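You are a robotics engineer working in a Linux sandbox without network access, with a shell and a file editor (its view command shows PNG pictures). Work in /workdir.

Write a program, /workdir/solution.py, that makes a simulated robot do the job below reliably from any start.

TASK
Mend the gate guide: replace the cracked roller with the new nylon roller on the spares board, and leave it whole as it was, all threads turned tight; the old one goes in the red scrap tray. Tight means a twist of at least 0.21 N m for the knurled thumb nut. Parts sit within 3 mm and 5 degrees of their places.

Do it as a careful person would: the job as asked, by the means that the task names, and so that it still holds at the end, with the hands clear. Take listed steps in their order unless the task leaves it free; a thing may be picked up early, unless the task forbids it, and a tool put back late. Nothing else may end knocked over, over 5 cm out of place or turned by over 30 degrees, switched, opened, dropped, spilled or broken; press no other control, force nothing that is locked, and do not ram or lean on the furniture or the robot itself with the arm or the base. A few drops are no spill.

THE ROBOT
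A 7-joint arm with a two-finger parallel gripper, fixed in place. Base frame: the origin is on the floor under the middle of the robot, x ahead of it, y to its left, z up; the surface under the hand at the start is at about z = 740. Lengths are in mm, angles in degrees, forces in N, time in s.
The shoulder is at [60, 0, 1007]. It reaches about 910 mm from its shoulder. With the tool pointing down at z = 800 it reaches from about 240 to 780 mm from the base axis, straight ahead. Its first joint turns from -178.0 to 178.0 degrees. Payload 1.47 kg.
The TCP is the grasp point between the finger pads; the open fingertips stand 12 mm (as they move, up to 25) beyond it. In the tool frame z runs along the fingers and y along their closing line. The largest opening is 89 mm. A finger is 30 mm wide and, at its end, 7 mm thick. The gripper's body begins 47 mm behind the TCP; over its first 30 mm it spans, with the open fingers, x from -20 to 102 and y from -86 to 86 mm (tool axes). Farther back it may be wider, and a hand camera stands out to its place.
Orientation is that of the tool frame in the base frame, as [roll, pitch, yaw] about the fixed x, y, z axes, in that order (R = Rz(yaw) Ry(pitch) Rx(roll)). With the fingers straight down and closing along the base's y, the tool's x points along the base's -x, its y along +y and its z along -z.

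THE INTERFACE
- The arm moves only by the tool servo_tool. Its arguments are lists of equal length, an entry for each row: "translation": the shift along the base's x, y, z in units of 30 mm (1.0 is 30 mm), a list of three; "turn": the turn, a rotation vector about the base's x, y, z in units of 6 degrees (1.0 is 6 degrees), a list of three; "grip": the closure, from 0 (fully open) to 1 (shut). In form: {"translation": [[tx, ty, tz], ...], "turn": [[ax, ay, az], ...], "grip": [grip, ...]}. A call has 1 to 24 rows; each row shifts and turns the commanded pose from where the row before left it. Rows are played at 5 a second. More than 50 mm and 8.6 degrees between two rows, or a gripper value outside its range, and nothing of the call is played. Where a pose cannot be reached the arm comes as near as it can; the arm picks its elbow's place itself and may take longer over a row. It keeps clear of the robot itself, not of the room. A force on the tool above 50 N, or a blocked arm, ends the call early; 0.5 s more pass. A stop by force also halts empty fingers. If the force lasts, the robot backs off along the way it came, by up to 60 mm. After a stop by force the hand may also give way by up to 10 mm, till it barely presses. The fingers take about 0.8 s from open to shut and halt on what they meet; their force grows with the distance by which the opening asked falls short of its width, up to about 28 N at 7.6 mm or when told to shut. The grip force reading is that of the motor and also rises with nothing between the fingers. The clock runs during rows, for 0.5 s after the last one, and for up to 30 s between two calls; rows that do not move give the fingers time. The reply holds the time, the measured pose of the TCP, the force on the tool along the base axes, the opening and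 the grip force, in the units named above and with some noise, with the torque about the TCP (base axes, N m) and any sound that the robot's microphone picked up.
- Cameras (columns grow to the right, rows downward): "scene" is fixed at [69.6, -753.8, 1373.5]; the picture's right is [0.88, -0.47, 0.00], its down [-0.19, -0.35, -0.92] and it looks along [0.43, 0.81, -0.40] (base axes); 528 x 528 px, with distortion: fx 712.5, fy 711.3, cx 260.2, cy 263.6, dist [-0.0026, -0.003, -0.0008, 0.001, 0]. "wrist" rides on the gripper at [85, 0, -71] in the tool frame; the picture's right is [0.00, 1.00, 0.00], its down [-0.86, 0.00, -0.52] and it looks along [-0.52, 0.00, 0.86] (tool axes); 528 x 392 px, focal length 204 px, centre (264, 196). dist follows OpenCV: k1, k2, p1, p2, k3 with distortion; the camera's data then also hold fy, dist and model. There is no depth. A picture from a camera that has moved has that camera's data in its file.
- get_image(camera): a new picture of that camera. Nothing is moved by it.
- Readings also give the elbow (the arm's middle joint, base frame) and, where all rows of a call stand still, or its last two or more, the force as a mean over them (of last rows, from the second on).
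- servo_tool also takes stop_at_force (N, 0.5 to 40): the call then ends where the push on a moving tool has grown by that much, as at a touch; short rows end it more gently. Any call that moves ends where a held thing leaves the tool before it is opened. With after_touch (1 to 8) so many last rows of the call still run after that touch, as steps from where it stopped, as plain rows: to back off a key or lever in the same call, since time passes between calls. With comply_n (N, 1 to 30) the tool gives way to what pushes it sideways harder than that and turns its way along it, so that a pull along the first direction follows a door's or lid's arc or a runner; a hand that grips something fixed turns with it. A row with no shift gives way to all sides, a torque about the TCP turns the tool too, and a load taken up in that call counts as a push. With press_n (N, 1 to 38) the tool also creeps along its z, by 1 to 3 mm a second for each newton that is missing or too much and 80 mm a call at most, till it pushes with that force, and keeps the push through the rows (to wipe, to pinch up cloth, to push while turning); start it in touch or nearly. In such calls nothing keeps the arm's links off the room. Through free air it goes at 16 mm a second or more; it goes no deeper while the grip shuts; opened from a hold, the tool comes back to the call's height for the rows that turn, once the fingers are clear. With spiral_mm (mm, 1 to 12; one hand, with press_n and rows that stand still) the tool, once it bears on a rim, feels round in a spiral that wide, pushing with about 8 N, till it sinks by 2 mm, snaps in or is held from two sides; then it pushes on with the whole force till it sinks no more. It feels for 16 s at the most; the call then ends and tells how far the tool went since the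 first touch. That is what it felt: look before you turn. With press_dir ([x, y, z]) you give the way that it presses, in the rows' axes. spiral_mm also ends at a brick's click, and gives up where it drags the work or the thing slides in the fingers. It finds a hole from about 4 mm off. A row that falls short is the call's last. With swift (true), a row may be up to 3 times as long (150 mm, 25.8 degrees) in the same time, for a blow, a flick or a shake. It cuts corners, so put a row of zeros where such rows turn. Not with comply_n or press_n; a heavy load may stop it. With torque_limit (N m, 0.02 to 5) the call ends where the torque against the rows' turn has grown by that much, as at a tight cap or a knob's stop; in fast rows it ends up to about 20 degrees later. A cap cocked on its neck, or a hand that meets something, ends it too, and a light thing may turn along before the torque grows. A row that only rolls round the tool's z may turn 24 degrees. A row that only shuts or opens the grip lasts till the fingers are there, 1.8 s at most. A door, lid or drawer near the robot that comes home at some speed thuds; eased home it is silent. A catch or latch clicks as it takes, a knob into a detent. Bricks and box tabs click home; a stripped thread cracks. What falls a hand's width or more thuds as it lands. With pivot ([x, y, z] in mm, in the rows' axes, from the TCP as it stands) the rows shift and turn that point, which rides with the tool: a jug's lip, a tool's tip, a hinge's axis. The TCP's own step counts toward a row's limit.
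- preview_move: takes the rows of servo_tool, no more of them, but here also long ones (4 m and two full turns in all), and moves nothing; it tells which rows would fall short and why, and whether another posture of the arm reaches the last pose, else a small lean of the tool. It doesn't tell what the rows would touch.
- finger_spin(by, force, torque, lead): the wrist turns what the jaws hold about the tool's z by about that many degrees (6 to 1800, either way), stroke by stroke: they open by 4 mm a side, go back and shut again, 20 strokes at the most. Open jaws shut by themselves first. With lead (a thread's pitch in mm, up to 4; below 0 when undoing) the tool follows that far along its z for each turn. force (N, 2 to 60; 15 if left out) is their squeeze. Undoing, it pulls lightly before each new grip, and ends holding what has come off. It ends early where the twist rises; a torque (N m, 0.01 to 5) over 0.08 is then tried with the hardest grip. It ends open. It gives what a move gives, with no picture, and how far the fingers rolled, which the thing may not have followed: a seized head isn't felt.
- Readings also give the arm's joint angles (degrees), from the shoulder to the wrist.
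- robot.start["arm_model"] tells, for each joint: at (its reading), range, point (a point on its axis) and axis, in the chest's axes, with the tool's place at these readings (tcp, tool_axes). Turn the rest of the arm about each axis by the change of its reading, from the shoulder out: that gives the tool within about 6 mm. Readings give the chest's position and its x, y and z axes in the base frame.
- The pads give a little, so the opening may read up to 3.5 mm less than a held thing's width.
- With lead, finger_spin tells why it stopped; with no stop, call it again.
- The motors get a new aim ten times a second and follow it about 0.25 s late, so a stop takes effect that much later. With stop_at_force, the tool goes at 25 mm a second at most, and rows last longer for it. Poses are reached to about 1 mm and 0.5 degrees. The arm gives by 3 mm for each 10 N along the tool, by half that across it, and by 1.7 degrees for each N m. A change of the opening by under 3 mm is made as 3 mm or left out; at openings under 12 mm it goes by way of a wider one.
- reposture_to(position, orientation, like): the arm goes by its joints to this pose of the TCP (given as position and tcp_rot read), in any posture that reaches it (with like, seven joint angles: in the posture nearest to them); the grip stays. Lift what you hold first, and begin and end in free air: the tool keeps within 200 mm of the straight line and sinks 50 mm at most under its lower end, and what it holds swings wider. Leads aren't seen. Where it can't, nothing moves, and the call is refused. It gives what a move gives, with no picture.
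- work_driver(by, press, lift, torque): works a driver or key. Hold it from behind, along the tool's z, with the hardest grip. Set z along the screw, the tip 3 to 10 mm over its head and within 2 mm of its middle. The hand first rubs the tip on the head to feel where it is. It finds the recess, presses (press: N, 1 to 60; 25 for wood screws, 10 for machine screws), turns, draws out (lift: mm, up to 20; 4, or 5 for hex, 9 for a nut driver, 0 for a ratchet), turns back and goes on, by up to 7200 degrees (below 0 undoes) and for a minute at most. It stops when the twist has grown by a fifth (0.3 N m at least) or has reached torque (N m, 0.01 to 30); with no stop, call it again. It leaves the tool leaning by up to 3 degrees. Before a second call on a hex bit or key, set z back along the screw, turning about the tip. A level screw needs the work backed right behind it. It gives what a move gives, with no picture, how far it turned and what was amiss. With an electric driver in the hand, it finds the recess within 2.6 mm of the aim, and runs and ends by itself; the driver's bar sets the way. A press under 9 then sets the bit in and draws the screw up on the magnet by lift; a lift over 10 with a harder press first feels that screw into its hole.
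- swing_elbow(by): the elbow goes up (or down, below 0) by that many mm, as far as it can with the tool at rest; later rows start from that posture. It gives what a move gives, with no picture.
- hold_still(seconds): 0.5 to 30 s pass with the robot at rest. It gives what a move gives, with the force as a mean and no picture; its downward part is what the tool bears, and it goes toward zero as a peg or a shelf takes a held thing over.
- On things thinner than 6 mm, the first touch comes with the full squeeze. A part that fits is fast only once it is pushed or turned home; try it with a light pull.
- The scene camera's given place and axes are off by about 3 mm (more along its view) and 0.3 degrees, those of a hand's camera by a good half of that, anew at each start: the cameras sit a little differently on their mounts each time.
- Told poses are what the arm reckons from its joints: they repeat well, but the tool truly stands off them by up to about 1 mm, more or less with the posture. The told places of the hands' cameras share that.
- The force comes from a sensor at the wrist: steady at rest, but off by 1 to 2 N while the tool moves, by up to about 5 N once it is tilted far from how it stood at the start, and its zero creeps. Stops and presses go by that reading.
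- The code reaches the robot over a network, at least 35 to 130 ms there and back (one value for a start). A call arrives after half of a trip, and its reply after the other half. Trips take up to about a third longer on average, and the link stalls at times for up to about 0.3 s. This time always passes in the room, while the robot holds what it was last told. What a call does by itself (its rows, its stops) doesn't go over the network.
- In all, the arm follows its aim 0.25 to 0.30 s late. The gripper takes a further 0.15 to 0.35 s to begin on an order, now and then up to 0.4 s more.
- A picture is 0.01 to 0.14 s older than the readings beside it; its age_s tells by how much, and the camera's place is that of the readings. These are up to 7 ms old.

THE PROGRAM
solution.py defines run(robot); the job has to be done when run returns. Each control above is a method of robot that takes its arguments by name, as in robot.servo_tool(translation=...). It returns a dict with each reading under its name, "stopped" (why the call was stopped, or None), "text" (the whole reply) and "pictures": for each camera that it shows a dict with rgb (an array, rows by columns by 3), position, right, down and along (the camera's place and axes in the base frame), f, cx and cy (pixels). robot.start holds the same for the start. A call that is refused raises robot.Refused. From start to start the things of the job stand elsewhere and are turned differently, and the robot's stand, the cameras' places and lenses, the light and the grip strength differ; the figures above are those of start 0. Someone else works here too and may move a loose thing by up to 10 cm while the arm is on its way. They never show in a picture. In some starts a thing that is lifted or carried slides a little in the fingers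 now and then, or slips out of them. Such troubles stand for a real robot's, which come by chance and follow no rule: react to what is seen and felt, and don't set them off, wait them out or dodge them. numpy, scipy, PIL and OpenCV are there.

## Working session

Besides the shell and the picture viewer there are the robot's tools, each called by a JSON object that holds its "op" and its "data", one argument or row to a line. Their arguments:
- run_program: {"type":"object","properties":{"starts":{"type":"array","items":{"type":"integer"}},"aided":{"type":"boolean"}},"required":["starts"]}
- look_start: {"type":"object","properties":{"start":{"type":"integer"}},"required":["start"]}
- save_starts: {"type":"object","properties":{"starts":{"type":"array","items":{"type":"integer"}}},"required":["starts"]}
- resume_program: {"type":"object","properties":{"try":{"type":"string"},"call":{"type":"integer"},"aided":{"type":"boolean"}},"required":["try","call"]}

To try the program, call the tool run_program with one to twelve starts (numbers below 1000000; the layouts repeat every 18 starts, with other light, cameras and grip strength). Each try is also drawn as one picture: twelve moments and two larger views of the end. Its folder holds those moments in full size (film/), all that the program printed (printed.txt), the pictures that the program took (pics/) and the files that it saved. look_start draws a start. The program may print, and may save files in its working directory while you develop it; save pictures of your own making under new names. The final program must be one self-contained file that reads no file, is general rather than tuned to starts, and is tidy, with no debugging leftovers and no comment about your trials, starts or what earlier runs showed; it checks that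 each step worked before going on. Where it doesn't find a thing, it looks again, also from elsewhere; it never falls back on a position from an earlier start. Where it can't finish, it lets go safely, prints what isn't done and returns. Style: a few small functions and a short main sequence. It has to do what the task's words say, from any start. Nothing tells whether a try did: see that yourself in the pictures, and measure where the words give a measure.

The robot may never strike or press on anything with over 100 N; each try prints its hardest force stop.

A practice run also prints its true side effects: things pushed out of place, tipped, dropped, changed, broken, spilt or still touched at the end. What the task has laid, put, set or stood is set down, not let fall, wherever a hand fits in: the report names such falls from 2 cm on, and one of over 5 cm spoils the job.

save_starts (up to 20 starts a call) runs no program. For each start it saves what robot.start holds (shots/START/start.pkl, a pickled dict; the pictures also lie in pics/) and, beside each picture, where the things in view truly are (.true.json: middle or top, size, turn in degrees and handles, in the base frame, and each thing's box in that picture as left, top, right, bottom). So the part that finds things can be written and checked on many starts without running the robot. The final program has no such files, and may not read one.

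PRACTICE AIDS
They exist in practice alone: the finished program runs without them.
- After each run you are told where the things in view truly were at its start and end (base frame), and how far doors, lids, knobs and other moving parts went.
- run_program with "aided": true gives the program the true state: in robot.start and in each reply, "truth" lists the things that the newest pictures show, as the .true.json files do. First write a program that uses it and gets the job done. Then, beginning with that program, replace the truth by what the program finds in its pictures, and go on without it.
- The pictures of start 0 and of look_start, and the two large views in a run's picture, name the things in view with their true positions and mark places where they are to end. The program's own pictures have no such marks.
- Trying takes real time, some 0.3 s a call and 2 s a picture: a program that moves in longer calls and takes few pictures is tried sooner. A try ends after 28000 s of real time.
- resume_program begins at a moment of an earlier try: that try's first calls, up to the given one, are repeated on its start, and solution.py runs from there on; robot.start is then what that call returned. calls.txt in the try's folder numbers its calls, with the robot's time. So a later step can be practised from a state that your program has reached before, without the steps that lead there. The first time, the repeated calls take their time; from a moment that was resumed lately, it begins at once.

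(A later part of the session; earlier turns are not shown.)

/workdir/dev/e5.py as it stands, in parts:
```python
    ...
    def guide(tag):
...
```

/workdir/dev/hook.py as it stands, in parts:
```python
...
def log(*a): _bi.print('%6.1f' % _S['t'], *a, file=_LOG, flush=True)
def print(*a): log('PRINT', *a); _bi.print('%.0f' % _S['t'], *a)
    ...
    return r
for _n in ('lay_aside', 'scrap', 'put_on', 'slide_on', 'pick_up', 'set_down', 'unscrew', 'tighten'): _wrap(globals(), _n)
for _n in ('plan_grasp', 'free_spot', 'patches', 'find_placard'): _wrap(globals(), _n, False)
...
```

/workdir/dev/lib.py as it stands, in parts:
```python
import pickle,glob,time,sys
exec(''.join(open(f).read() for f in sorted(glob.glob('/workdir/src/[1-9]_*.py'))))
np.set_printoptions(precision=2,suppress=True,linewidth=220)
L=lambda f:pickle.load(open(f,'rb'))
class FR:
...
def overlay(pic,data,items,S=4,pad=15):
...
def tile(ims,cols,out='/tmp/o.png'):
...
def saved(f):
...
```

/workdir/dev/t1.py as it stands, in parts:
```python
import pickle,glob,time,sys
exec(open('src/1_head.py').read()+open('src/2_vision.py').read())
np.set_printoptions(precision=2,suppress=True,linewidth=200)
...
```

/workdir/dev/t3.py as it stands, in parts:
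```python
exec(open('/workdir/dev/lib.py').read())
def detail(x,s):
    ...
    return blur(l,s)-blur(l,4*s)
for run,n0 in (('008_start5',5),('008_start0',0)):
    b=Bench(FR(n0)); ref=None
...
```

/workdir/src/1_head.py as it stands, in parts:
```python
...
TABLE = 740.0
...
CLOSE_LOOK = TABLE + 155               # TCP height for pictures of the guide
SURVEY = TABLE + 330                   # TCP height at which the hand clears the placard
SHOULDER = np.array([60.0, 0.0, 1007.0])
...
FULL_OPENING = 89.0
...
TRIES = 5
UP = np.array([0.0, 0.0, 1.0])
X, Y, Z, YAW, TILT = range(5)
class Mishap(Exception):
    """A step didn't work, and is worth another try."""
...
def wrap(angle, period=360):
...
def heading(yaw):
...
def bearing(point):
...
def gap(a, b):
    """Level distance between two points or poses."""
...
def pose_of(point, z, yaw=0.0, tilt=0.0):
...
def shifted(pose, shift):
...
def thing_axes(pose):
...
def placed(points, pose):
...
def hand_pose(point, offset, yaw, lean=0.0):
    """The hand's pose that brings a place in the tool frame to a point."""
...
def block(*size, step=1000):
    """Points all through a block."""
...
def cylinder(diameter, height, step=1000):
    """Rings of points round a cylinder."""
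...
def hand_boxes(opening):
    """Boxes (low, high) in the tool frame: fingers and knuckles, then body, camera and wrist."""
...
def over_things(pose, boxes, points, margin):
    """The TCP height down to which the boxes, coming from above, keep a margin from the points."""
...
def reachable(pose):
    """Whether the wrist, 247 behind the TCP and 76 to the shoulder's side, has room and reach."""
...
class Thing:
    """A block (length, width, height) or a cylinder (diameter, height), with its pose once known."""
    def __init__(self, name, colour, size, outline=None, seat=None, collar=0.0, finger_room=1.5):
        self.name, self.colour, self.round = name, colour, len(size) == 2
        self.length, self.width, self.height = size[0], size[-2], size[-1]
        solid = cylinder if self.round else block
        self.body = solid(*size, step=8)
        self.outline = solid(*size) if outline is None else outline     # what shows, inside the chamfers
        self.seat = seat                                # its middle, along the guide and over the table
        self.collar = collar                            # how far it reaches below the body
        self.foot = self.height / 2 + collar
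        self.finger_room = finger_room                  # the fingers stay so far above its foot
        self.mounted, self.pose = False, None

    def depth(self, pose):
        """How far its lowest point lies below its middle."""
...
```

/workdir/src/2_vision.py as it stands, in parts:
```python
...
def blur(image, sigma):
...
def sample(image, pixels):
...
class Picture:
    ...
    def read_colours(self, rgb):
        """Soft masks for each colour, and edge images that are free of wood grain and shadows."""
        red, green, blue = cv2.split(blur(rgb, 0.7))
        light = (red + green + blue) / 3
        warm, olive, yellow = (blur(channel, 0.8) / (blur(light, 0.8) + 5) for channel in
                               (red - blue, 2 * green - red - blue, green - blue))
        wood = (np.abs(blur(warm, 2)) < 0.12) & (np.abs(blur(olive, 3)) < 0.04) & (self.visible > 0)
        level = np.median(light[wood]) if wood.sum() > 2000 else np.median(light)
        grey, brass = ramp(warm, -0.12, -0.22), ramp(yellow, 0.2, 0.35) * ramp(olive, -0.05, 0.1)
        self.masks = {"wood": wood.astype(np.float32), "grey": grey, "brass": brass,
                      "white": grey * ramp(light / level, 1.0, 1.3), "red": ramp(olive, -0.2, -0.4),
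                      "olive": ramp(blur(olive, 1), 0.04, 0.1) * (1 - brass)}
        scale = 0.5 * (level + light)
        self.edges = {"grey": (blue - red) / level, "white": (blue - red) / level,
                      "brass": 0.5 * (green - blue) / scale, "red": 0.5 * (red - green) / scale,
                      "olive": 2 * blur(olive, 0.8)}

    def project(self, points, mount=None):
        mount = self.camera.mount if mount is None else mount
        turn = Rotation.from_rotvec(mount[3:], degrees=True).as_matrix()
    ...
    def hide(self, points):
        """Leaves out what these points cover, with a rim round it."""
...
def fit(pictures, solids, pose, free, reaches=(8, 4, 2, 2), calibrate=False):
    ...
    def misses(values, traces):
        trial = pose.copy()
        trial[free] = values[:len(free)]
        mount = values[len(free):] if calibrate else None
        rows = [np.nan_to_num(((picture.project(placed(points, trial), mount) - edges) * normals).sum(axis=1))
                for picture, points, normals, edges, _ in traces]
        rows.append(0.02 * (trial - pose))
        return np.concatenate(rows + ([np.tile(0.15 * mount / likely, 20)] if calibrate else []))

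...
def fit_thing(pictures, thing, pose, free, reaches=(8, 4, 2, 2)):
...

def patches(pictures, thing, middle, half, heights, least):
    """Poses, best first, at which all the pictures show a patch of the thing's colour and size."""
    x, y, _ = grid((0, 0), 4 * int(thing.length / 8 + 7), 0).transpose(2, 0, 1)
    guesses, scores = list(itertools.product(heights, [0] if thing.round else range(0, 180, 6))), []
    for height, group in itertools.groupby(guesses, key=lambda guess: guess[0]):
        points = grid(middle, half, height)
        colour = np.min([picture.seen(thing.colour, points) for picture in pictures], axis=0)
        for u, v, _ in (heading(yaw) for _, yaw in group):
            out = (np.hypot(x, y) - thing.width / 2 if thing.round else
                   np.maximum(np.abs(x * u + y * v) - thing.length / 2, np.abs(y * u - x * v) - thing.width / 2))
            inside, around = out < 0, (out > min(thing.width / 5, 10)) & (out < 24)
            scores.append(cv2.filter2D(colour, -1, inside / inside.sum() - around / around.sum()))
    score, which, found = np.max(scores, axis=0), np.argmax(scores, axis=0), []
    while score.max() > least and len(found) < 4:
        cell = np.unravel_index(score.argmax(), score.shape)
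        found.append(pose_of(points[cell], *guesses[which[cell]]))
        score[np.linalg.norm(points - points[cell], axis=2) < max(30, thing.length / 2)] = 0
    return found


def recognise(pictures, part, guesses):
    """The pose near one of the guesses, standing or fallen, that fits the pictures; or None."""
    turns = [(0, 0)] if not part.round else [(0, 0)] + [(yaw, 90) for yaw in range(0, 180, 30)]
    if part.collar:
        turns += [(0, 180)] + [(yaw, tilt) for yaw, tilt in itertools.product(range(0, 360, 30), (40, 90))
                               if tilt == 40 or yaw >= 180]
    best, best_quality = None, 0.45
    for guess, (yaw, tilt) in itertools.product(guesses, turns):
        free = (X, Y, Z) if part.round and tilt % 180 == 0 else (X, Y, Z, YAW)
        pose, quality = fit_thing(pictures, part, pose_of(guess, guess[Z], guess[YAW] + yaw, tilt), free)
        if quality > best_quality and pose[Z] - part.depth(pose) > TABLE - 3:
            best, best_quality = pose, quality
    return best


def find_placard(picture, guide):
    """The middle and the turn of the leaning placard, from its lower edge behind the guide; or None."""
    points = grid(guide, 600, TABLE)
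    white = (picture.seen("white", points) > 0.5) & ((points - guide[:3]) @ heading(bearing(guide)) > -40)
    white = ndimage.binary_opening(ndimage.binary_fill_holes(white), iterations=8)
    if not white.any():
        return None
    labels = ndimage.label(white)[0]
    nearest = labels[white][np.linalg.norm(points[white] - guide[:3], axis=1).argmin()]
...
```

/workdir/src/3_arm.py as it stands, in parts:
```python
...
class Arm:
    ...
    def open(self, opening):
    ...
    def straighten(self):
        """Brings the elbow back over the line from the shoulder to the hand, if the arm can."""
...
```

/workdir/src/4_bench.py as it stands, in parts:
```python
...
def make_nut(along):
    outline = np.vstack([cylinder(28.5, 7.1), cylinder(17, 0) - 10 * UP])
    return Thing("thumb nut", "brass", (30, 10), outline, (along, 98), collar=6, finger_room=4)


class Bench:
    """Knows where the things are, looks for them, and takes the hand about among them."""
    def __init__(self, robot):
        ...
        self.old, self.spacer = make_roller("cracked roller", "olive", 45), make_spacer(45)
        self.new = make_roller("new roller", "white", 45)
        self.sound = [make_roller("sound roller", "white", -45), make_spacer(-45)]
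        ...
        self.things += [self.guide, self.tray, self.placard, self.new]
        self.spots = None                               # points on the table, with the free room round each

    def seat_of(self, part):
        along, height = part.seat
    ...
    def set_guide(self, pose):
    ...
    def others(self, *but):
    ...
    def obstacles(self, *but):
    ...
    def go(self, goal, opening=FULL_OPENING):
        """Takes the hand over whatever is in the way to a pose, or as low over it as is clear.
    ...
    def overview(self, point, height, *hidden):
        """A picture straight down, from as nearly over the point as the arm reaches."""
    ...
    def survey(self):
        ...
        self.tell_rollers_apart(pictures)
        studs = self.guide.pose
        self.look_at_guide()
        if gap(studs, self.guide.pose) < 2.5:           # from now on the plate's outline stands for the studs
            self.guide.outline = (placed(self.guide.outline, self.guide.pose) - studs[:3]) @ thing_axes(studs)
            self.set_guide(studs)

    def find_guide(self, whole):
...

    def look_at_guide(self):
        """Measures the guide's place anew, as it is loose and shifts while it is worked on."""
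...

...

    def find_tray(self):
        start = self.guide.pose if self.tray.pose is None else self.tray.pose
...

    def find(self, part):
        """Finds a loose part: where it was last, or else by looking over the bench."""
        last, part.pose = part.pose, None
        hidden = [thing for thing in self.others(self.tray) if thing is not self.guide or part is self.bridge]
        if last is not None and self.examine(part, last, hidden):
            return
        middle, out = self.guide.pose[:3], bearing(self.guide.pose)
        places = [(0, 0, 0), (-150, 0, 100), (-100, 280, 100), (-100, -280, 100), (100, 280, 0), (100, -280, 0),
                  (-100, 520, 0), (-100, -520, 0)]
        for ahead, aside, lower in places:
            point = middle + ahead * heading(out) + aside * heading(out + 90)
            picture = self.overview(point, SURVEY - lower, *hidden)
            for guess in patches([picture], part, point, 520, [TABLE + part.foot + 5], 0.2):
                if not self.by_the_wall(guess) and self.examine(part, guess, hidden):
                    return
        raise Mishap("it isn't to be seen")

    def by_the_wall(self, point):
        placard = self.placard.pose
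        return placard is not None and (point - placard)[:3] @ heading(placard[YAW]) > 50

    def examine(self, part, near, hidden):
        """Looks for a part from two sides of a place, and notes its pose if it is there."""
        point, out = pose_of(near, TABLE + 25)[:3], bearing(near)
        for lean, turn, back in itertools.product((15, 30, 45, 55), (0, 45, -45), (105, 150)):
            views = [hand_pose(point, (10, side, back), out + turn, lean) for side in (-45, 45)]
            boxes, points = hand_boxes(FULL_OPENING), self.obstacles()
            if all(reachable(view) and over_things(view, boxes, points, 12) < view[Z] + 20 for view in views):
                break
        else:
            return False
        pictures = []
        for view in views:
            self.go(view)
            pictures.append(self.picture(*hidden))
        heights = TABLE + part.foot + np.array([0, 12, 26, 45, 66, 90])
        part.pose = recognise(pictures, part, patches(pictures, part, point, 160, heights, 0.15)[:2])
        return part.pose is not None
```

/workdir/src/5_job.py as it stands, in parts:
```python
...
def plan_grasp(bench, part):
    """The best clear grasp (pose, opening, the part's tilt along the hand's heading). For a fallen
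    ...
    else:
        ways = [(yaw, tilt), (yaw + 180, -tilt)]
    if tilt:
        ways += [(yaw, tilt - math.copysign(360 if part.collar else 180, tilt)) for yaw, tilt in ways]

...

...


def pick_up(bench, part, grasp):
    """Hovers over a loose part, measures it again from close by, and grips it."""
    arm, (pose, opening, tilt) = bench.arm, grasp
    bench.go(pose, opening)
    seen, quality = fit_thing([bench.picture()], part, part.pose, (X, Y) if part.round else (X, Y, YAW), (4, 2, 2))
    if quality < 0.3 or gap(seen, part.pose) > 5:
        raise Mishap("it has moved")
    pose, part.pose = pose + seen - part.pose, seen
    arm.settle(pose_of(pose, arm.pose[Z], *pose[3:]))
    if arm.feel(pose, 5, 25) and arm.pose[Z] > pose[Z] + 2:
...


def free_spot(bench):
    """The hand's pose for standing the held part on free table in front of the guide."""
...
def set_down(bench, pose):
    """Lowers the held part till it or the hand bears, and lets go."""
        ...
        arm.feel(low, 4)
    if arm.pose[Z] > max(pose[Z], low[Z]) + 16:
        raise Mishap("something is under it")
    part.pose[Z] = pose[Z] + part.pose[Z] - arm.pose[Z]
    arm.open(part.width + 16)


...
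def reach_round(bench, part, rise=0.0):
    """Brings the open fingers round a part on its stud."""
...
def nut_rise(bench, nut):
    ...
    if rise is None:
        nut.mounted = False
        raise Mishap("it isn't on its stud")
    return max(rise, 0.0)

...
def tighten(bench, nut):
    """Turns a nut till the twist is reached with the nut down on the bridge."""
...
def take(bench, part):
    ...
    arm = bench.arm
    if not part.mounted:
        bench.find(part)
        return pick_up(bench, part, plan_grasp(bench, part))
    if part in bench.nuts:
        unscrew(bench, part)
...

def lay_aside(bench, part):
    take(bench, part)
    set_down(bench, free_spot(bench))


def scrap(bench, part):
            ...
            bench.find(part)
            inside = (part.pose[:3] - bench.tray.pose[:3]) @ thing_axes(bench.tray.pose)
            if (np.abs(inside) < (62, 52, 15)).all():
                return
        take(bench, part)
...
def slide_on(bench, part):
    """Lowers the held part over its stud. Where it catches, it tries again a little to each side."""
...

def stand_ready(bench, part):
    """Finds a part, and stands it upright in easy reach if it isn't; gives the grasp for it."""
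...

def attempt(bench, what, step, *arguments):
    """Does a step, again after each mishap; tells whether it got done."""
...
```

View /tmp/o.png

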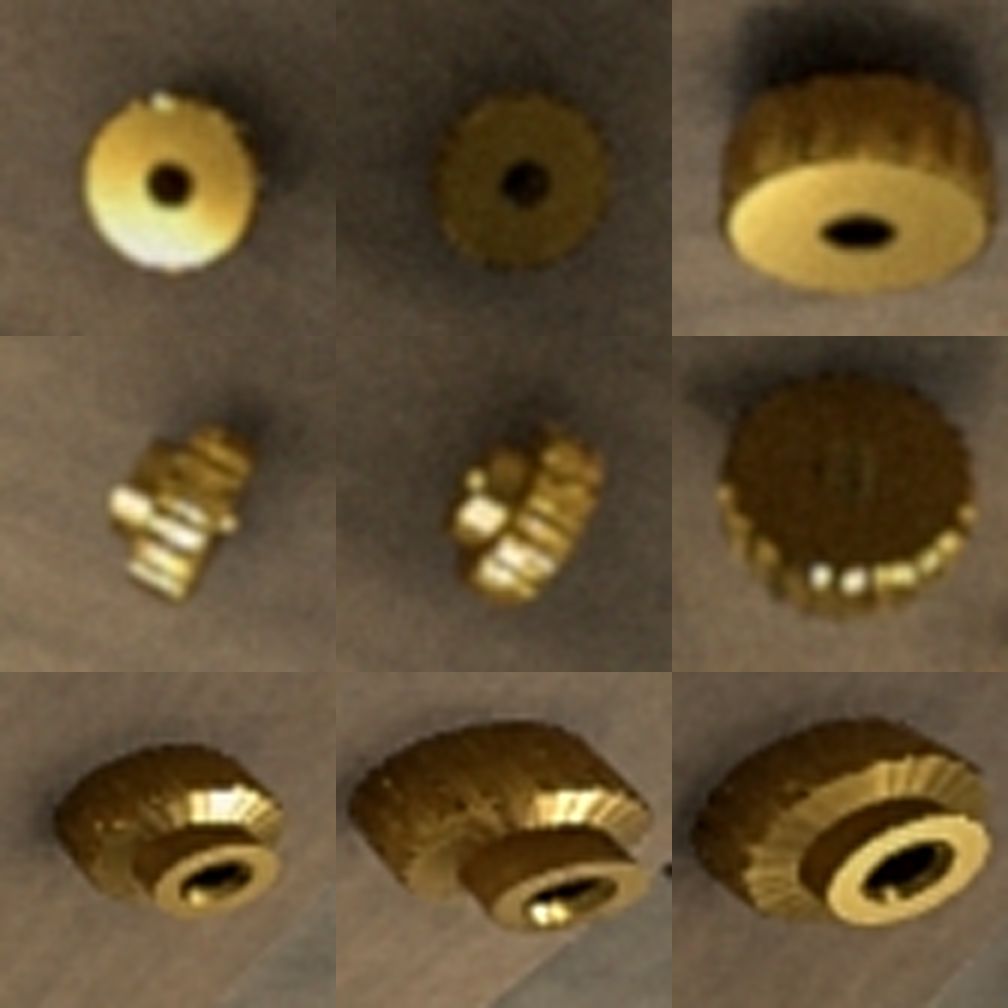

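```bash
cd /workdir && cp -r src /tmp/src_old && python3 - <<'E'
def sub(f,a,b,n=1):
    s=open(f).read(); assert s.count(a)>=1,(f,a); open(f,'w').write(s.replace(a,b))
H,V,A,B,J=['/workdir/src/'+n for n in ('1_head.py','2_vision.py','3_arm.py','4_bench.py','5_job.py')]
sub(H,'''        self.mounted, self.pose = False, None
''','''        self.mounted, self.pose, self.pictures = False, None, []

    def covers(self, point, margin=0.0):
        """Whether a point lies over or under this block."""
        along, across, _ = np.abs((point[:3] - self.pose[:3]) @ thing_axes(self.pose))
        return along < self.length / 2 - margin and across < self.width / 2 - margin
''')
sub(V,'''                      "olive": 2 * blur(olive, 0.8)}
''','''                      "olive": 2 * blur(olive, 0.8)}
        shade = np.log(rgb.mean(axis=2, dtype=float) + 10)
        self.details = [blur(shade, size) - blur(shade, 4 * size) for size in (2.5, 1)]
''')
sub(V,'''def patches(''','''def track(picture, points, details, pose):
    """Shifts and turns a level pose till its points show the details that they showed before.
    Gives the pose and how alike they then are."""
    def seen(values, image):
        return sample(image, picture.project(placed(points, pose_of(values, pose[Z], values[2]))))

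    values = pose[[X, Y, YAW]]
    for image, detail in zip(picture.details, details):
        values = least_squares(lambda step: seen(values + step, image) - detail, np.zeros(3),
                               loss="cauchy", f_scale=0.05, max_nfev=12).x + values
    return pose_of(values, pose[Z], values[2]), np.corrcoef(seen(values, image), detail)[0, 1]


def patches(''')
s=open(V).read(); a=s.index('def recognise'); b=s.index('def find_placard')
s=s[:a]+'''def recognise(pictures, part, guesses):
    """The pose near one of the guesses, standing or fallen, that fits the pictures; or None."""
    turns = [(0, 0)] + [(yaw, 90) for yaw in range(0, 180, 30) if part.round]
    turns += [(yaw, 43) for yaw in range(0, 360, 30) if part.collar]
    best, best_quality = None, 0.45
    for guess, (yaw, tilt) in itertools.product(guesses, turns):
        free = (X, Y, Z) if part.round and not tilt else (X, Y, Z, YAW)
        pose, quality = fit_thing(pictures, part, pose_of(guess, guess[Z], guess[YAW] + yaw, tilt), free)
        if quality > best_quality and placed(part.outline, pose)[:, Z].min() > TABLE - 3:
            best, best_quality = pose, quality
    if best is not None and part.collar and best[TILT] == 90:
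        collar = cylinder(8, 0) - (part.foot - 2) * UP
        return max(best, best * [1, 1, 1, 1, -1],
                   key=lambda pose: sum(picture.seen(part.colour, placed(collar, pose)).sum() for picture in pictures))
    return best


'''+s[b:]
open(V,'w').write(s)
sub(B,'''    outline = np.vstack([cylinder(28.5, 7.1), cylinder(17, 0) - 10 * UP])
    return Thing("thumb nut", "brass", (30, 10), outline, (along, 98), collar=6, finger_room=4)''',
'''    return Thing("thumb nut", "brass", (30, 10), cylinder(28.5, 7.1), (along, 98), collar=6, finger_room=4)''')
sub(B,'''with the free room round each
''','''with the free room round each
        self.marks = None                               # points on the guide's plate, with the details they show
''')
sub(B,'''        studs = self.guide.pose
        self.look_at_guide()
        if gap(studs, self.guide.pose) < 2.5:           # from now on the plate's outline stands for the studs
            self.guide.outline = (placed(self.guide.outline, self.guide.pose) - studs[:3]) @ thing_axes(studs)
            self.set_guide(studs)
''','''        self.learn_plate()
''')
s=open(B).read(); a=s.index('    def look_at_guide'); b=s.index('    def find_tray')
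s=s[:a]+'''    def close_look(self, *hidden):
        """A picture from the one place over the guide that all its measures are taken from."""
        if max(abs(self.arm.joints[2]), abs(self.arm.joints[4])) > 70:
            self.go(pose_of(SHOULDER + 400 * heading(bearing(self.guide.pose)), SURVEY, self.guide.pose[YAW]))
            self.arm.straighten()
        self.go(pose_of(self.guide.pose, CLOSE_LOOK, self.guide.pose[YAW]))
        picture = self.picture(*hidden)
        return picture, *fit_thing([picture], self.guide, self.guide.pose, (X, Y, YAW), (10, 5, 2, 2))

    def learn_plate(self):
        """Notes the look of the guide's plate, which from then on stands for the studs."""
        picture, pose, quality = self.close_look(*(part for part in self.things if part.mounted))
        if quality < 0.45 or gap(pose, self.guide.pose) > 4:
            raise Mishap("the guide has moved")
        points = block(self.guide.length + 6, self.guide.width + 6, 0, step=1.5) + self.guide.height / 2 * UP
        pixels = picture.project(placed(points, self.guide.pose))
        clear = sample(picture.visible, pixels) > 0.9
        self.marks = points[clear], [sample(image, pixels[clear]) for image in picture.details]

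    def look_at_guide(self):
        """Measures the guide's place anew, as it is loose and shifts while it is worked on."""
        for _ in range(TRIES):
            picture, pose, _ = self.close_look()
            pose, likeness = max((track(picture, *self.marks, guess) for guess in (pose, self.guide.pose)),
                                 key=lambda result: result[1])
            if likeness > 0.55:
                near = gap(pose, self.guide.pose) < 8
                self.set_guide(pose)
                if near:
                    return picture
                continue
            picture = self.overview(self.guide.pose, SURVEY)
            for guess in patches([picture], self.guide, self.guide.pose, 280, [TABLE + 6], 0.4)[:1]:
                guess[YAW] = self.guide.pose[YAW] + wrap(guess[YAW] - self.guide.pose[YAW], 180)
                self.set_guide(fit_thing([picture], self.guide, guess, (X, Y, YAW))[0])
        raise Mishap("the guide isn't to be seen")

    def rise_of(self, part):
        """How far above its seat a part shows on its stud; None, and it counts as loose, if it doesn't."""
        picture = self.look_at_guide()
        seat = self.seat_of(part)
        pose, quality = max((fit_thing([picture], part, shifted(seat, rise * UP), (Z,), (4, 2, 2)) for rise in (0, 4, 8)),
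                            key=lambda result: result[1])
        colour = picture.seen(part.colour, placed(part.outline * 0.8, pose)).mean()
        part.mounted = quality > 0.35 and colour > 0.4 and -6 < pose[Z] - seat[Z] < 11
        part.pose = seat
        return pose[Z] - seat[Z] if part.mounted else None

'''+s[b:]
a=s.index('    def find(self')
s=s[:a]+'''    def find(self, part):
        """Finds a part: on its stud, or where it was last, or else by looking over the bench."""
        if part.pose is not None and gap(part.pose, self.seat_of(part)) < 30:
            last = part.pose
            if self.rise_of(part) is not None:
                return
            part.pose = last
        alike = [thing for thing in self.others(part) if thing.name != "stud" and
                 (thing.colour == part.colour or (part.colour, thing.colour) == ("grey", "white"))]
        if part.pose is not None and self.examine(part, part.pose, alike):
            return
        middle, out = self.guide.pose[:3], bearing(self.guide.pose)
        places = [(0, 0, 0), (-150, 0, 100), (-100, 280, 100), (-100, -280, 100), (100, 280, 0), (100, -280, 0),
                  (-100, 520, 0), (-100, -520, 0)]
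        for ahead, aside, lower in places:
            point = middle + ahead * heading(out) + aside * heading(out + 90)
            picture = self.overview(point, SURVEY - lower, *alike)
            for guess in patches([picture], part, point, 520, [TABLE + part.foot + 5], 0.2):
                if not self.by_the_wall(guess) and self.examine(part, guess, alike):
                    return
        raise Mishap("it isn't to be seen")

    def by_the_wall(self, point):
        placard = self.placard.pose
        return placard is not None and (point - placard)[:3] @ heading(placard[YAW]) > 50

    def floor_under(self, pose):
        """The height of the plate, the tray's floor, the spares board or the table under a small part."""
        if self.guide.covers(pose) or self.tray.covers(pose):
            return TABLE + (12 if self.guide.covers(pose) else 4)
        return TABLE + (15 if pose[Z] > TABLE + 16 else 0)

    def examine(self, part, near, hidden):
        """Looks for a part from two sides of a place, and notes its pose if it is there."""
        point, out = pose_of(near, TABLE + 25)[:3], bearing(near)
        boxes, points = hand_boxes(FULL_OPENING), self.obstacles(part)
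        for lean, turn, back in itertools.product((15, 30, 45, 55), (0, 45, -45), (105, 150)):
            views = [hand_pose(point, (10, side, back), out + turn, lean) for side in (-60, 60)]
            if all(reachable(view) and over_things(view, boxes, points, 12) < view[Z] + 20 for view in views):
                break
        else:
            return False
        pictures = []
        for view in views:
            self.go(view)
            pictures.append(self.picture(*hidden))
        heights = TABLE + part.foot + np.array([0, 12, 26, 45, 66, 80, 94])
        pose = recognise(pictures, part, patches(pictures, part, point, 160, heights, 0.15)[:2])
        if pose is None:
            return False
        if part.collar and not pose[TILT] and pose[Z] < self.floor_under(pose) + part.foot - part.collar / 2:
            pose[TILT] = 180
        if not part.round:
            pose[YAW] = part.pose[YAW] + wrap(pose[YAW] - part.pose[YAW], 180)
        part.pose, part.pictures = pose, pictures
        return True
'''
open(B,'w').write(s)
sub(J,'''    else:
        ways = [(yaw, tilt), (yaw + 180, -tilt)]
''','''    else:
        ways = [(yaw, tilt), (yaw + 180, -tilt)][:2 if part.round else 1]
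''')
sub(J,'''    seen, quality = fit_thing([bench.picture()], part, part.pose, (X, Y) if part.round else (X, Y, YAW), (4, 2, 2))
    if quality < 0.3 or gap(seen, part.pose) > 5:
        raise Mishap("it has moved")
    pose, part.pose = pose + seen - part.pose, seen
''','''    picture, turn = bench.picture(), () if part.round else (YAW,)
    seen, quality = fit_thing([picture], part, part.pose, (X, Y, *turn), (4, 2, 2))
    if quality < 0.3 or gap(seen, part.pose) > 5:
        raise Mishap("it has moved")
    seen, _ = fit_thing([*part.pictures, picture], part, part.pose, (X, Y, Z, *turn), (3, 2))
    pose, part.pose = pose + seen - part.pose, seen
''')
sub(J,'''    if arm.pose[Z] > max(pose[Z], low[Z]) + 16:
''','''    if arm.pose[Z] > max(pose[Z], low[Z]) + 16:
        bench.spots[np.linalg.norm(bench.spots[:, :2] - pose[:2], axis=1) < 70, 3] = 0
''')
sub(J,'''        nut.mounted = False
        raise Mishap("it isn't on its stud")''','''        raise Mishap("it isn't on its stud")''')
sub(J,'''    if not part.mounted:
        bench.find(part)
        return pick_up(bench, part, plan_grasp(bench, part))
''','''    if not part.mounted:
        return pick_up(bench, part, plan_grasp(bench, part))
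''')
sub(J,'''def lay_aside(bench, part):
''','''def lay_aside(bench, part):
    if not part.mounted:
        bench.find(part)
''')
sub(J,'''            inside = (part.pose[:3] - bench.tray.pose[:3]) @ thing_axes(bench.tray.pose)
            if (np.abs(inside) < (62, 52, 15)).all():
''','''            if bench.tray.covers(part.pose, 12) and part.pose[Z] < TABLE + 32:
''')
s=open(J).read(); a=s.index('def stand_ready'); b=s.index('def attempt')
s=s[:a]+'''def fetch(bench, part):
    """Ends with the part upright in the hand, or found on its stud. One that has fallen over or is
    hard to get at is first stood on free table."""
    for _ in range(TRIES):
        bench.find(part)
        if part.mounted:
            return
        pose, _, tilt = grasp = plan_grasp(bench, part)
        if not pose[TILT] and not tilt:
            bench.look_at_guide()
            return pick_up(bench, part, grasp)
        pick_up(bench, part, grasp)
        set_down(bench, free_spot(bench))
    raise Mishap("it doesn't stand upright")


def put_on(bench, part):
    if not part.mounted:
        fetch(bench, part)
    if bench.arm.held:
        slide_on(bench, part)
    elif part in bench.nuts:
        reach_round(bench, part, nut_rise(bench, part))
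    if part in bench.nuts:
        return tighten(bench, part)
    bench.arm.open(part.width + 16)
    if bench.rise_of(part) is None:
        raise Mishap("it doesn't show on its seat")


'''+s[b:]
open(J,'w').write(s)
E
cat > dev/t4.py <<'E'
exec(open('/workdir/dev/lib.py').read())
def bench_at(run,n0,n):
    b=Bench(FR(n0)); x=L(f'/workdir/runs/{run}/p%03d.pkl'%n)
    for t,(name,pose,m) in zip(b.things,x['things']): t.pose=pose; t.mounted=m
    return b
def ex(run,n0,n,get,near,hover=None):
    b=bench_at(run,n0,n); part=get(b); ps=[saved(f'/workdir/runs/{run}/p%03d.pkl'%k) for k in (n,n+1)]
    alike=[t for t in b.others(part) if t.name!='stud' and (t.colour==part.colour or (part.colour,t.colour)==('grey','white'))]
    pics=[p for p,x in ps]
    for p in pics:
        for t in alike: p.hide(placed(t.outline,t.pose))
    g=patches(pics,part,np.r_[near,765],160,TABLE+part.foot+np.array([0,12,26,45,66,80,94]),0.15)[:2]
    pose=recognise(pics,part,g)
    key={'new roller':'nylon'}.get(part.name,part.name)
    t=min([t for t in ps[1][1]['truth'] if key in t['name']],key=lambda t:gap(t['centre'],near))
    print(n,part.name,pose,'truth',t['centre'],t['tilt'],end=' ')
    if hover:
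        h,_=saved(f'/workdir/runs/{run}/p%03d.pkl'%hover)
        print('hover',fit_thing([h],part,pose,(X,Y),(4,2,2))[0][:3]-pose[:3],'joint',fit_thing(pics+[h],part,pose,(X,Y,Z),(3,2))[0][:3],end='')
    print()
ex('008_start5',5,36,lambda b:b.new,(169,-527))
ex('008_start5',5,31,lambda b:b.new,(331,-511),34)
for n,near,h in ((53,(482,184),55),(56,(476,182),58),(59,(484,186),61),(62,(487,203),65)): ex('008_start0',0,n,lambda b:b.nuts[0],near,h)
ex('008_start0',0,69,lambda b:b.nuts[1],(433,248),72)
E
python3 dev/t4.py
```

```text
36 new roller [ 168.93 -527.11  786.28    0.      0.  ] truth [171.0, -526.0, 786.0] 0 
31 new roller [ 331.5  -511.56  759.82    0.      0.  ] truth [333.0, -510.0, 760.0] 0 hover [0.03 0.17 0.  ] joint [ 331.5  -511.56  759.98]
53 thumb nut [482.05 184.41 752.12   0.     0.  ] truth [482.0, 185.0, 748.0] 0 hover [ 0.03 -0.42  0.  ] joint [482.05 184.22 752.18]
56 thumb nut [476.71 182.14 758.53  89.94 -90.  ] truth [476.0, 186.0, 755.0] 90 hover [-0.46 -4.5   0.  ] joint [475.99 181.73 755.37]
59 thumb nut [483.79 186.58 753.54   0.     0.  ] truth [484.0, 187.0, 748.0] 0 hover [0.82 3.49 0.  ] joint [483.62 186.28 751.65]
62 thumb nut [487.11 203.51 752.05   0.     0.  ] truth [487.0, 204.0, 748.0] 0 hover [-1.21  0.28  0.  ] joint [487.09 203.36 753.32]
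69 thumb nut [433.18 248.51 750.14   0.     0.  ] truth [433.0, 249.0, 748.0] 0 hover [-0.92  0.48  0.  ] joint [432.91 248.41 751.02]
```

```bash
cd /workdir && cat > /tmp/v.py <<'E'
exec(open('/workdir/dev/lib.py').read())
ims=[]; nut=make_nut(45)
for ns,c in (((59,60,61),(483.7,186.5,751,0,0)),((62,63,65),(487.1,203.5,751,0,0)),((69,70,72),(433.1,248.5,751,0,0))):
  for n in ns:
    pic,x=saved('/workdir/runs/008_start0/p%03d.pkl'%n); ims.append(overlay(pic,x,[(nut.outline,'brass',np.array(c,float))],S=7 if n!=ns[2] else 5,pad=8))
tile(ims,3)
E
python3 /tmp/v.py
```

```text
(no output)
```

View /tmp/o.png

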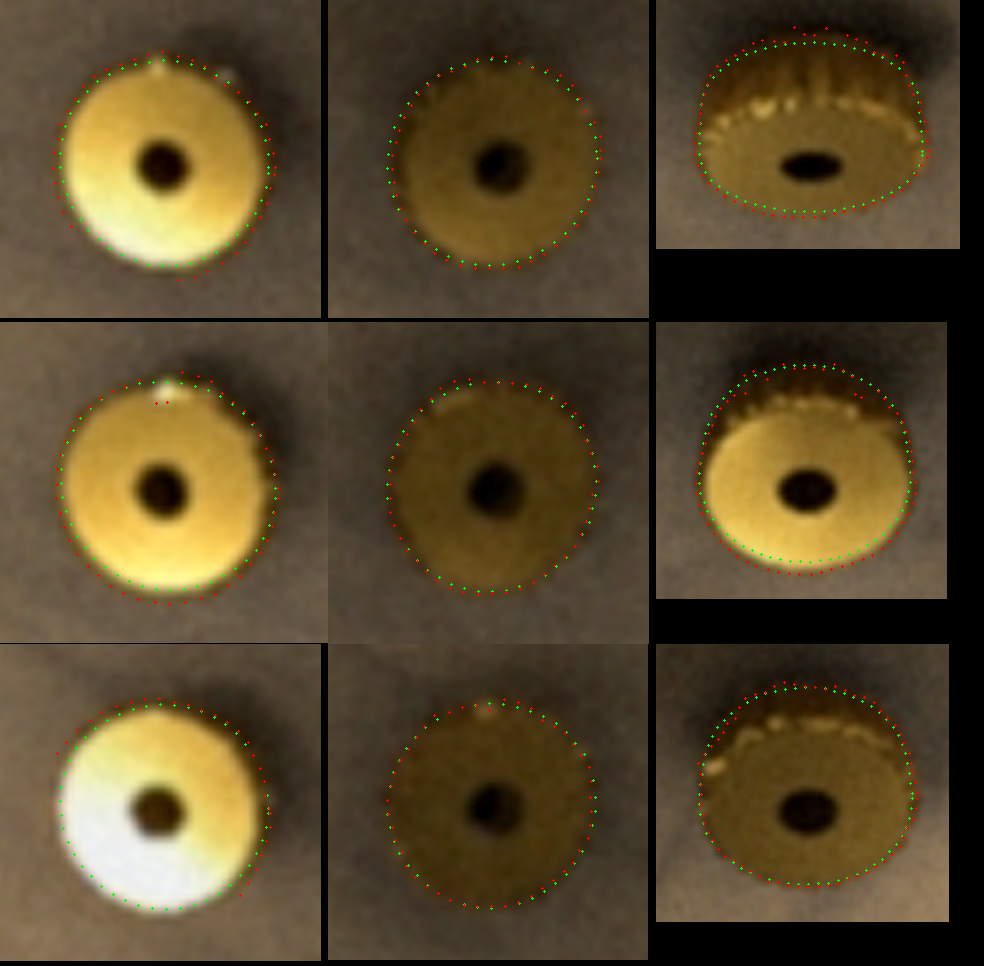

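```bash
cd /workdir && python3 - <<'E'
def sub(f,a,b,n=1):
    s=open(f).read(); assert s.count(a)>=1,(f,a); open(f,'w').write(s.replace(a,b))
H,V,A,B,J=['/workdir/src/'+n for n in ('1_head.py','2_vision.py','3_arm.py','4_bench.py','5_job.py')]
sub(V,'''        rows.append(0.02 * (trial - pose))
''','''        if not calibrate:                               # glare swells an outline all round
            rows = [row - 0.8 * row.sum() / max(len(row), 1) for row in rows]
        rows.append(0.02 * (trial - pose))
''')
E
python3 dev/t4.py
```

```text
36 new roller [ 168.94 -527.03  785.4     0.      0.  ] truth [171.0, -526.0, 786.0] 0 
31 new roller [ 331.52 -511.34  759.42    0.      0.  ] truth [333.0, -510.0, 760.0] 0 hover [0.16 0.23 0.  ] joint [ 331.56 -511.39  759.74]
53 thumb nut [481.91 184.32 751.85   0.     0.  ] truth [482.0, 185.0, 748.0] 0 hover [ 0.37 -0.36  0.  ] joint [481.87 184.17 751.68]
56 thumb nut [476.86 182.22 759.23  89.04 -90.  ] truth [476.0, 186.0, 755.0] 90 hover [-0.97 -6.24  0.  ] joint [476.06 181.95 755.29]
59 thumb nut [483.54 186.29 752.46   0.     0.  ] truth [484.0, 187.0, 748.0] 0 hover [0.67 2.21 0.  ] joint [483.54 186.26 751.18]
62 thumb nut [486.86 203.42 751.7    0.     0.  ] truth [487.0, 204.0, 748.0] 0 hover [-0.93  0.22  0.  ] joint [486.86 203.36 752.79]
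69 thumb nut [433.17 248.98 752.01   0.     0.  ] truth [433.0, 249.0, 748.0] 0 hover [ 0.02 -1.37  0.  ] joint [432.85 248.52 750.75]
```

```bash
cd /workdir && python3 - <<'E'
def sub(f,a,b,n=1):
    s=open(f).read(); assert s.count(a)>=1,(f,a); open(f,'w').write(s.replace(a,b))
H,V,A,B,J=['/workdir/src/'+n for n in ('1_head.py','2_vision.py','3_arm.py','4_bench.py','5_job.py')]
sub(H,'self.mounted, self.pose, self.pictures = False, None, []','self.mounted, self.pose = False, None')
sub(B,'''    def floor_under(self, pose):
        """The height of the plate, the tray's floor, the spares board or the table under a small part."""
        if self.guide.covers(pose) or self.tray.covers(pose):
            return TABLE + (12 if self.guide.covers(pose) else 4)
        return TABLE + (15 if pose[Z] > TABLE + 16 else 0)
''','''    def at_rest(self, part, pose):
        """The pose seen, set onto the guide's plate, the tray's floor, the spares board or the table."""
        if self.guide.covers(pose) or self.tray.covers(pose):
            floor = TABLE + (12 if self.guide.covers(pose) else 4)
        else:
            floor = TABLE + (15 if pose[Z] - part.depth(pose) > TABLE + 7 else 0)
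        if part.collar and not pose[TILT] and pose[Z] < floor + part.foot - 2:
            pose[TILT] = 180
        if abs(floor + part.depth(pose) - pose[Z]) < 6:
            pose[Z] = floor + part.depth(pose)
        if not part.round:
            pose[YAW] = part.pose[YAW] + wrap(pose[YAW] - part.pose[YAW], 180)
        return pose
''')
sub(B,'''        if pose is None:
            return False
        if part.collar and not pose[TILT] and pose[Z] < self.floor_under(pose) + part.foot - part.collar / 2:
            pose[TILT] = 180
        if not part.round:
            pose[YAW] = part.pose[YAW] + wrap(pose[YAW] - part.pose[YAW], 180)
        part.pose, part.pictures = pose, pictures
        return True
''','''        if pose is not None:
            part.pose = self.at_rest(part, pose)
        return pose is not None
''')
sub(J,'''    picture, turn = bench.picture(), () if part.round else (YAW,)
    seen, quality = fit_thing([picture], part, part.pose, (X, Y, *turn), (4, 2, 2))
    if quality < 0.3 or gap(seen, part.pose) > 5:
        raise Mishap("it has moved")
    seen, _ = fit_thing([*part.pictures, picture], part, part.pose, (X, Y, Z, *turn), (3, 2))
    pose, part.pose = pose + seen - part.pose, seen
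''','''    seen, quality = fit_thing([bench.picture()], part, part.pose, (X, Y), (4, 2, 2))
    if quality < 0.25 or gap(seen, part.pose) > 6:
        raise Mishap("it has moved")
''')
sub(J,'"""Hovers over a loose part, measures it again from close by, and grips it."""','"""Hovers over a loose part, makes sure that it is still there, and grips it."""')
sub('/workdir/dev/hook.py','''for _n in ('lay_aside',''','''_track = track
def track(*a):
    r = _track(*a); log('    track', r[0], 'like %.2f' % r[1]); return r
for _n in ('lay_aside',''')
E
dev/build.sh dev/hook.py
```

```text
1063 solution.py
```

{"op": "run_program", "data": {
  "starts": [1,5,12,10],
  "aided": true
}}

```text
start 1: the program ran to its end; ended at 1504 s after 614 calls; force stops 0; side effects: none; picture: runs/011_start1/film.png
truly, at the start (base frame, mm): gate guide base middle [542.0, 239.0, 789.0], turned -128.0 degrees; nylon roller middle [569.0, 274.0, 786.0], turned -128.0 degrees; roller spacer middle [569.0, 274.0, 812.0], turned -128.0 degrees; nylon roller middle [724.0, 530.0, 775.0], turned -78.0 degrees; roller spacer middle [514.0, 204.0, 812.0], turned -128.0 degrees; guide bridge middle [542.0, 239.0, 823.0], turned -128.0 degrees; knurled thumb nut middle [569.0, 274.0, 835.0], turned -128.0 degrees; knurled thumb nut middle [514.0, 204.0, 835.0], turned -128.0 degrees; cracked roller middle [514.0, 204.0, 786.0], turned -128.0 degrees; guide scrap top [695.0, 15.0, 744.0], turned -109.0 degrees
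truly, at the end (base frame, mm): gate guide base middle [542.0, 239.0, 789.0], turned -128.0 degrees; nylon roller middle [569.0, 274.0, 786.0], turned -128.0 degrees; roller spacer middle [569.0, 274.0, 812.0], turned -128.0 degrees; nylon roller middle [514.0, 203.0, 786.0], turned -71.0 degrees; roller spacer middle [430.0, 303.0, 746.0], turned -128.0 degrees; guide bridge middle [446.0, 63.0, 744.0], turned -171.0 degrees; knurled thumb nut middle [400.0, 161.0, 748.0], turned -156.0 degrees; knurled thumb nut middle [398.0, 240.0, 748.0], turned -160.0 degrees; cracked roller middle [696.0, 16.0, 764.0], turned -128.0 degrees; guide scrap top [695.0, 15.0, 744.0], turned -109.0 degrees
974 put on the spacer: it isn't to be seen
1105 put on the spacer: it isn't to be seen
1235 put on the spacer: it isn't to be seen
1362 put on the spacer: it isn't to be seen
1500 put on the spacer: it isn't to be seen
1504 Not done: put on the spacer; put on the bridge; put on the thumb nut; put on the thumb nut

start 5: the program ran to its end; ended at 404 s after 124 calls; force stops 9, the hardest at 84 N; side effects: guide bridge is still touched; guide nut0 is still touched; picture: runs/011_start5/film.png
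truly, at the start (base frame, mm): gate guide base middle [190.0, -486.0, 789.0], turned -116.0 degrees; nylon roller middle [210.0, -446.0, 786.0], turned -116.0 degrees; roller spacer middle [210.0, -446.0, 812.0], turned -116.0 degrees; nylon roller middle [330.0, -583.0, 760.0], turned -148.0 degrees; roller spacer middle [170.0, -526.0, 812.0], turned -116.0 degrees; guide bridge middle [190.0, -486.0, 823.0], turned -116.0 degrees; knurled thumb nut middle [210.0, -446.0, 835.0], turned -116.0 degrees; knurled thumb nut middle [170.0, -526.0, 835.0], turned -116.0 degrees; cracked roller middle [170.0, -526.0, 786.0], turned -116.0 degrees; guide scrap top [-14.0, -527.0, 744.0], turned 171.0 degrees; spares board middle [492.0, -525.0, 747.0], turned 175.0 degrees
truly, at the end (base frame, mm): gate guide base middle [201.0, -420.0, 789.0], turned -109.0 degrees; nylon roller middle [216.0, -378.0, 786.0], turned -109.0 degrees; roller spacer middle [216.0, -378.0, 812.0], turned -109.0 degrees; nylon roller middle [330.0, -583.0, 760.0], turned -148.0 degrees; roller spacer middle [186.0, -463.0, 812.0], turned -109.0 degrees; guide bridge middle [201.0, -420.0, 823.0], turned -109.0 degrees; knurled thumb nut middle [216.0, -378.0, 838.0], turned 75.0 degrees; knurled thumb nut middle [140.0, -343.0, 748.0], turned 101.0 degrees; cracked roller middle [186.0, -463.0, 786.0], turned -109.0 degrees; guide scrap top [-14.0, -527.0, 744.0], turned 171.0 degrees; red scrap tray middle [-14.0, -527.0, 757.0], turned 171.0 degrees; spares board middle [492.0, -525.0, 747.0], turned 175.0 degrees; leaflet middle [248.0, -750.0, 873.0], turned -180.0 degrees
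365 take off the thumb nut: it isn't on its stud
389 take off the thumb nut: the arm was stopped: stopped in row 8: the force on the tool passed its limit at 50 N (the readings are from after the stop); the commanded pose is now the measured one
391 take off the thumb nut: the arm was stopped: stopped in row 4: the force on the tool passed its limit at 81 N (the readings are from after the stop); the commanded pose is now the measured one
392 take off the thumb nut: the arm was stopped: stopped in row 4: the force on the tool passed its limit at 81 N (the readings are from after the stop); the commanded pose is now the measured one
394 take off the thumb nut: the arm was stopped: stopped in row 4: the force on the tool passed its limit at 56 N (the readings are from after the stop); the commanded pose is now the measured one
396 take the hand away: the arm was stopped: stopped in row 4: the force on the tool passed its limit at 84 N (the readings are from after the stop); the commanded pose is now the measured one
398 take the hand away: the arm was stopped: stopped in row 4: the force on the tool passed its limit at 65 N (the readings are from after the stop); the commanded pose is now the measured one
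400 take the hand away: the arm was stopped: stopped in row 4: the force on the tool passed its limit at 73 N (the readings are from after the stop); the commanded pose is now the measured one
402 take the hand away: the arm was stopped: stopped in row 4: the force on the tool passed its limit at 82 N (the readings are from after the stop); the commanded pose is now the measured one
404 take the hand away: the arm was stopped: stopped in row 4: the force on the tool passed its limit at 73 N (the readings are from after the stop); the commanded pose is now the measured one
404 Not done: take off the thumb nut; take off the bridge; take off the spacer; put the cracked roller in the scrap tray; put on the new roller; put on the spacer; put on the bridge; put on the thumb nut; put on the thumb nut

start 12: the program ran to its end; ended at 1375 s after 742 calls; force stops 0; side effects: none; picture: runs/011_start12/film.png
truly, at the start (base frame, mm): gate guide base middle [251.0, -466.0, 789.0], turned -175.0 degrees; nylon roller middle [296.0, -462.0, 786.0], turned -175.0 degrees; roller spacer middle [296.0, -462.0, 812.0], turned -175.0 degrees; nylon roller middle [254.0, -590.0, 760.0], turned 144.0 degrees; roller spacer middle [206.0, -469.0, 812.0], turned -175.0 degrees; guide bridge middle [251.0, -466.0, 823.0], turned -175.0 degrees; knurled thumb nut middle [296.0, -462.0, 835.0], turned -175.0 degrees; knurled thumb nut middle [206.0, -469.0, 835.0], turned -175.0 degrees; cracked roller middle [206.0, -469.0, 786.0], turned -175.0 degrees; guide scrap top [-8.0, -557.0, 744.0], turned -172.0 degrees; red scrap tray middle [-8.0, -557.0, 757.0], turned -172.0 degrees; leaflet middle [260.0, -750.0, 873.0], turned 180.0 degrees
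truly, at the end (base frame, mm): gate guide base middle [251.0, -464.0, 789.0], turned -175.0 degrees; nylon roller middle [295.0, -460.0, 786.0], turned -175.0 degrees; roller spacer middle [295.0, -460.0, 812.0], turned -175.0 degrees; nylon roller middle [206.0, -468.0, 786.0], turned 144.0 degrees; roller spacer middle [206.0, -467.0, 812.0], turned -175.0 degrees; guide bridge middle [106.0, -371.0, 744.0], turned 68.0 degrees; knurled thumb nut middle [203.0, -337.0, 748.0], turned -158.0 degrees; knurled thumb nut middle [268.0, -306.0, 748.0], turned 153.0 degrees; cracked roller middle [-7.0, -556.0, 764.0], turned -175.0 degrees; guide scrap top [-8.0, -557.0, 744.0], turned -172.0 degrees; red scrap tray middle [-8.0, -557.0, 757.0], turned -172.0 degrees
846 put on the bridge: it doesn't stand upright
976 put on the bridge: it doesn't stand upright
1107 put on the bridge: it doesn't stand upright
1236 put on the bridge: it doesn't stand upright
1371 put on the bridge: it doesn't stand upright
1375 Not done: put on the bridge; put on the thumb nut; put on the thumb nut

start 10: the program ran to its end; ended at 1257 s after 576 calls; force stops 0; side effects: none; picture: runs/011_start10/film.png
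truly, at the start (base frame, mm): gate guide base middle [552.0, 301.0, 789.0], turned -96.0 degrees; nylon roller middle [556.0, 346.0, 786.0], turned -96.0 degrees; roller spacer middle [556.0, 346.0, 812.0], turned -96.0 degrees; nylon roller middle [576.0, 495.0, 760.0], turned -126.0 degrees; roller spacer middle [547.0, 256.0, 812.0], turned -96.0 degrees; guide bridge middle [552.0, 301.0, 823.0], turned -96.0 degrees; knurled thumb nut middle [556.0, 346.0, 835.0], turned -96.0 degrees; knurled thumb nut middle [547.0, 256.0, 835.0], turned -96.0 degrees; cracked roller middle [547.0, 256.0, 786.0], turned -96.0 degrees; guide scrap top [588.0, 83.0, 744.0], turned -110.0 degrees
truly, at the end (base frame, mm): gate guide base middle [552.0, 301.0, 789.0], turned -96.0 degrees; nylon roller middle [557.0, 346.0, 786.0], turned -96.0 degrees; roller spacer middle [557.0, 346.0, 812.0], turned -96.0 degrees; nylon roller middle [548.0, 257.0, 786.0], turned -113.0 degrees; roller spacer middle [424.0, 365.0, 746.0], turned -105.0 degrees; guide bridge middle [425.0, 125.0, 744.0], turned -131.0 degrees; knurled thumb nut middle [425.0, 236.0, 748.0], turned 175.0 degrees; knurled thumb nut middle [392.0, 300.0, 748.0], turned 149.0 degrees; cracked roller middle [590.0, 84.0, 764.0], turned -101.0 degrees; guide scrap top [588.0, 83.0, 744.0], turned -110.0 degrees; red scrap tray middle [588.0, 83.0, 757.0], turned -110.0 degrees
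783 put on the spacer: it isn't to be seen
930 put on the spacer: it isn't to be seen
1077 put on the spacer: it isn't to be seen
1108 put on the spacer: there is no room to take hold of it
1253 put on the spacer: it isn't to be seen
1257 Not done: put on the spacer; put on the bridge; put on the thumb nut; put on the thumb nut
```

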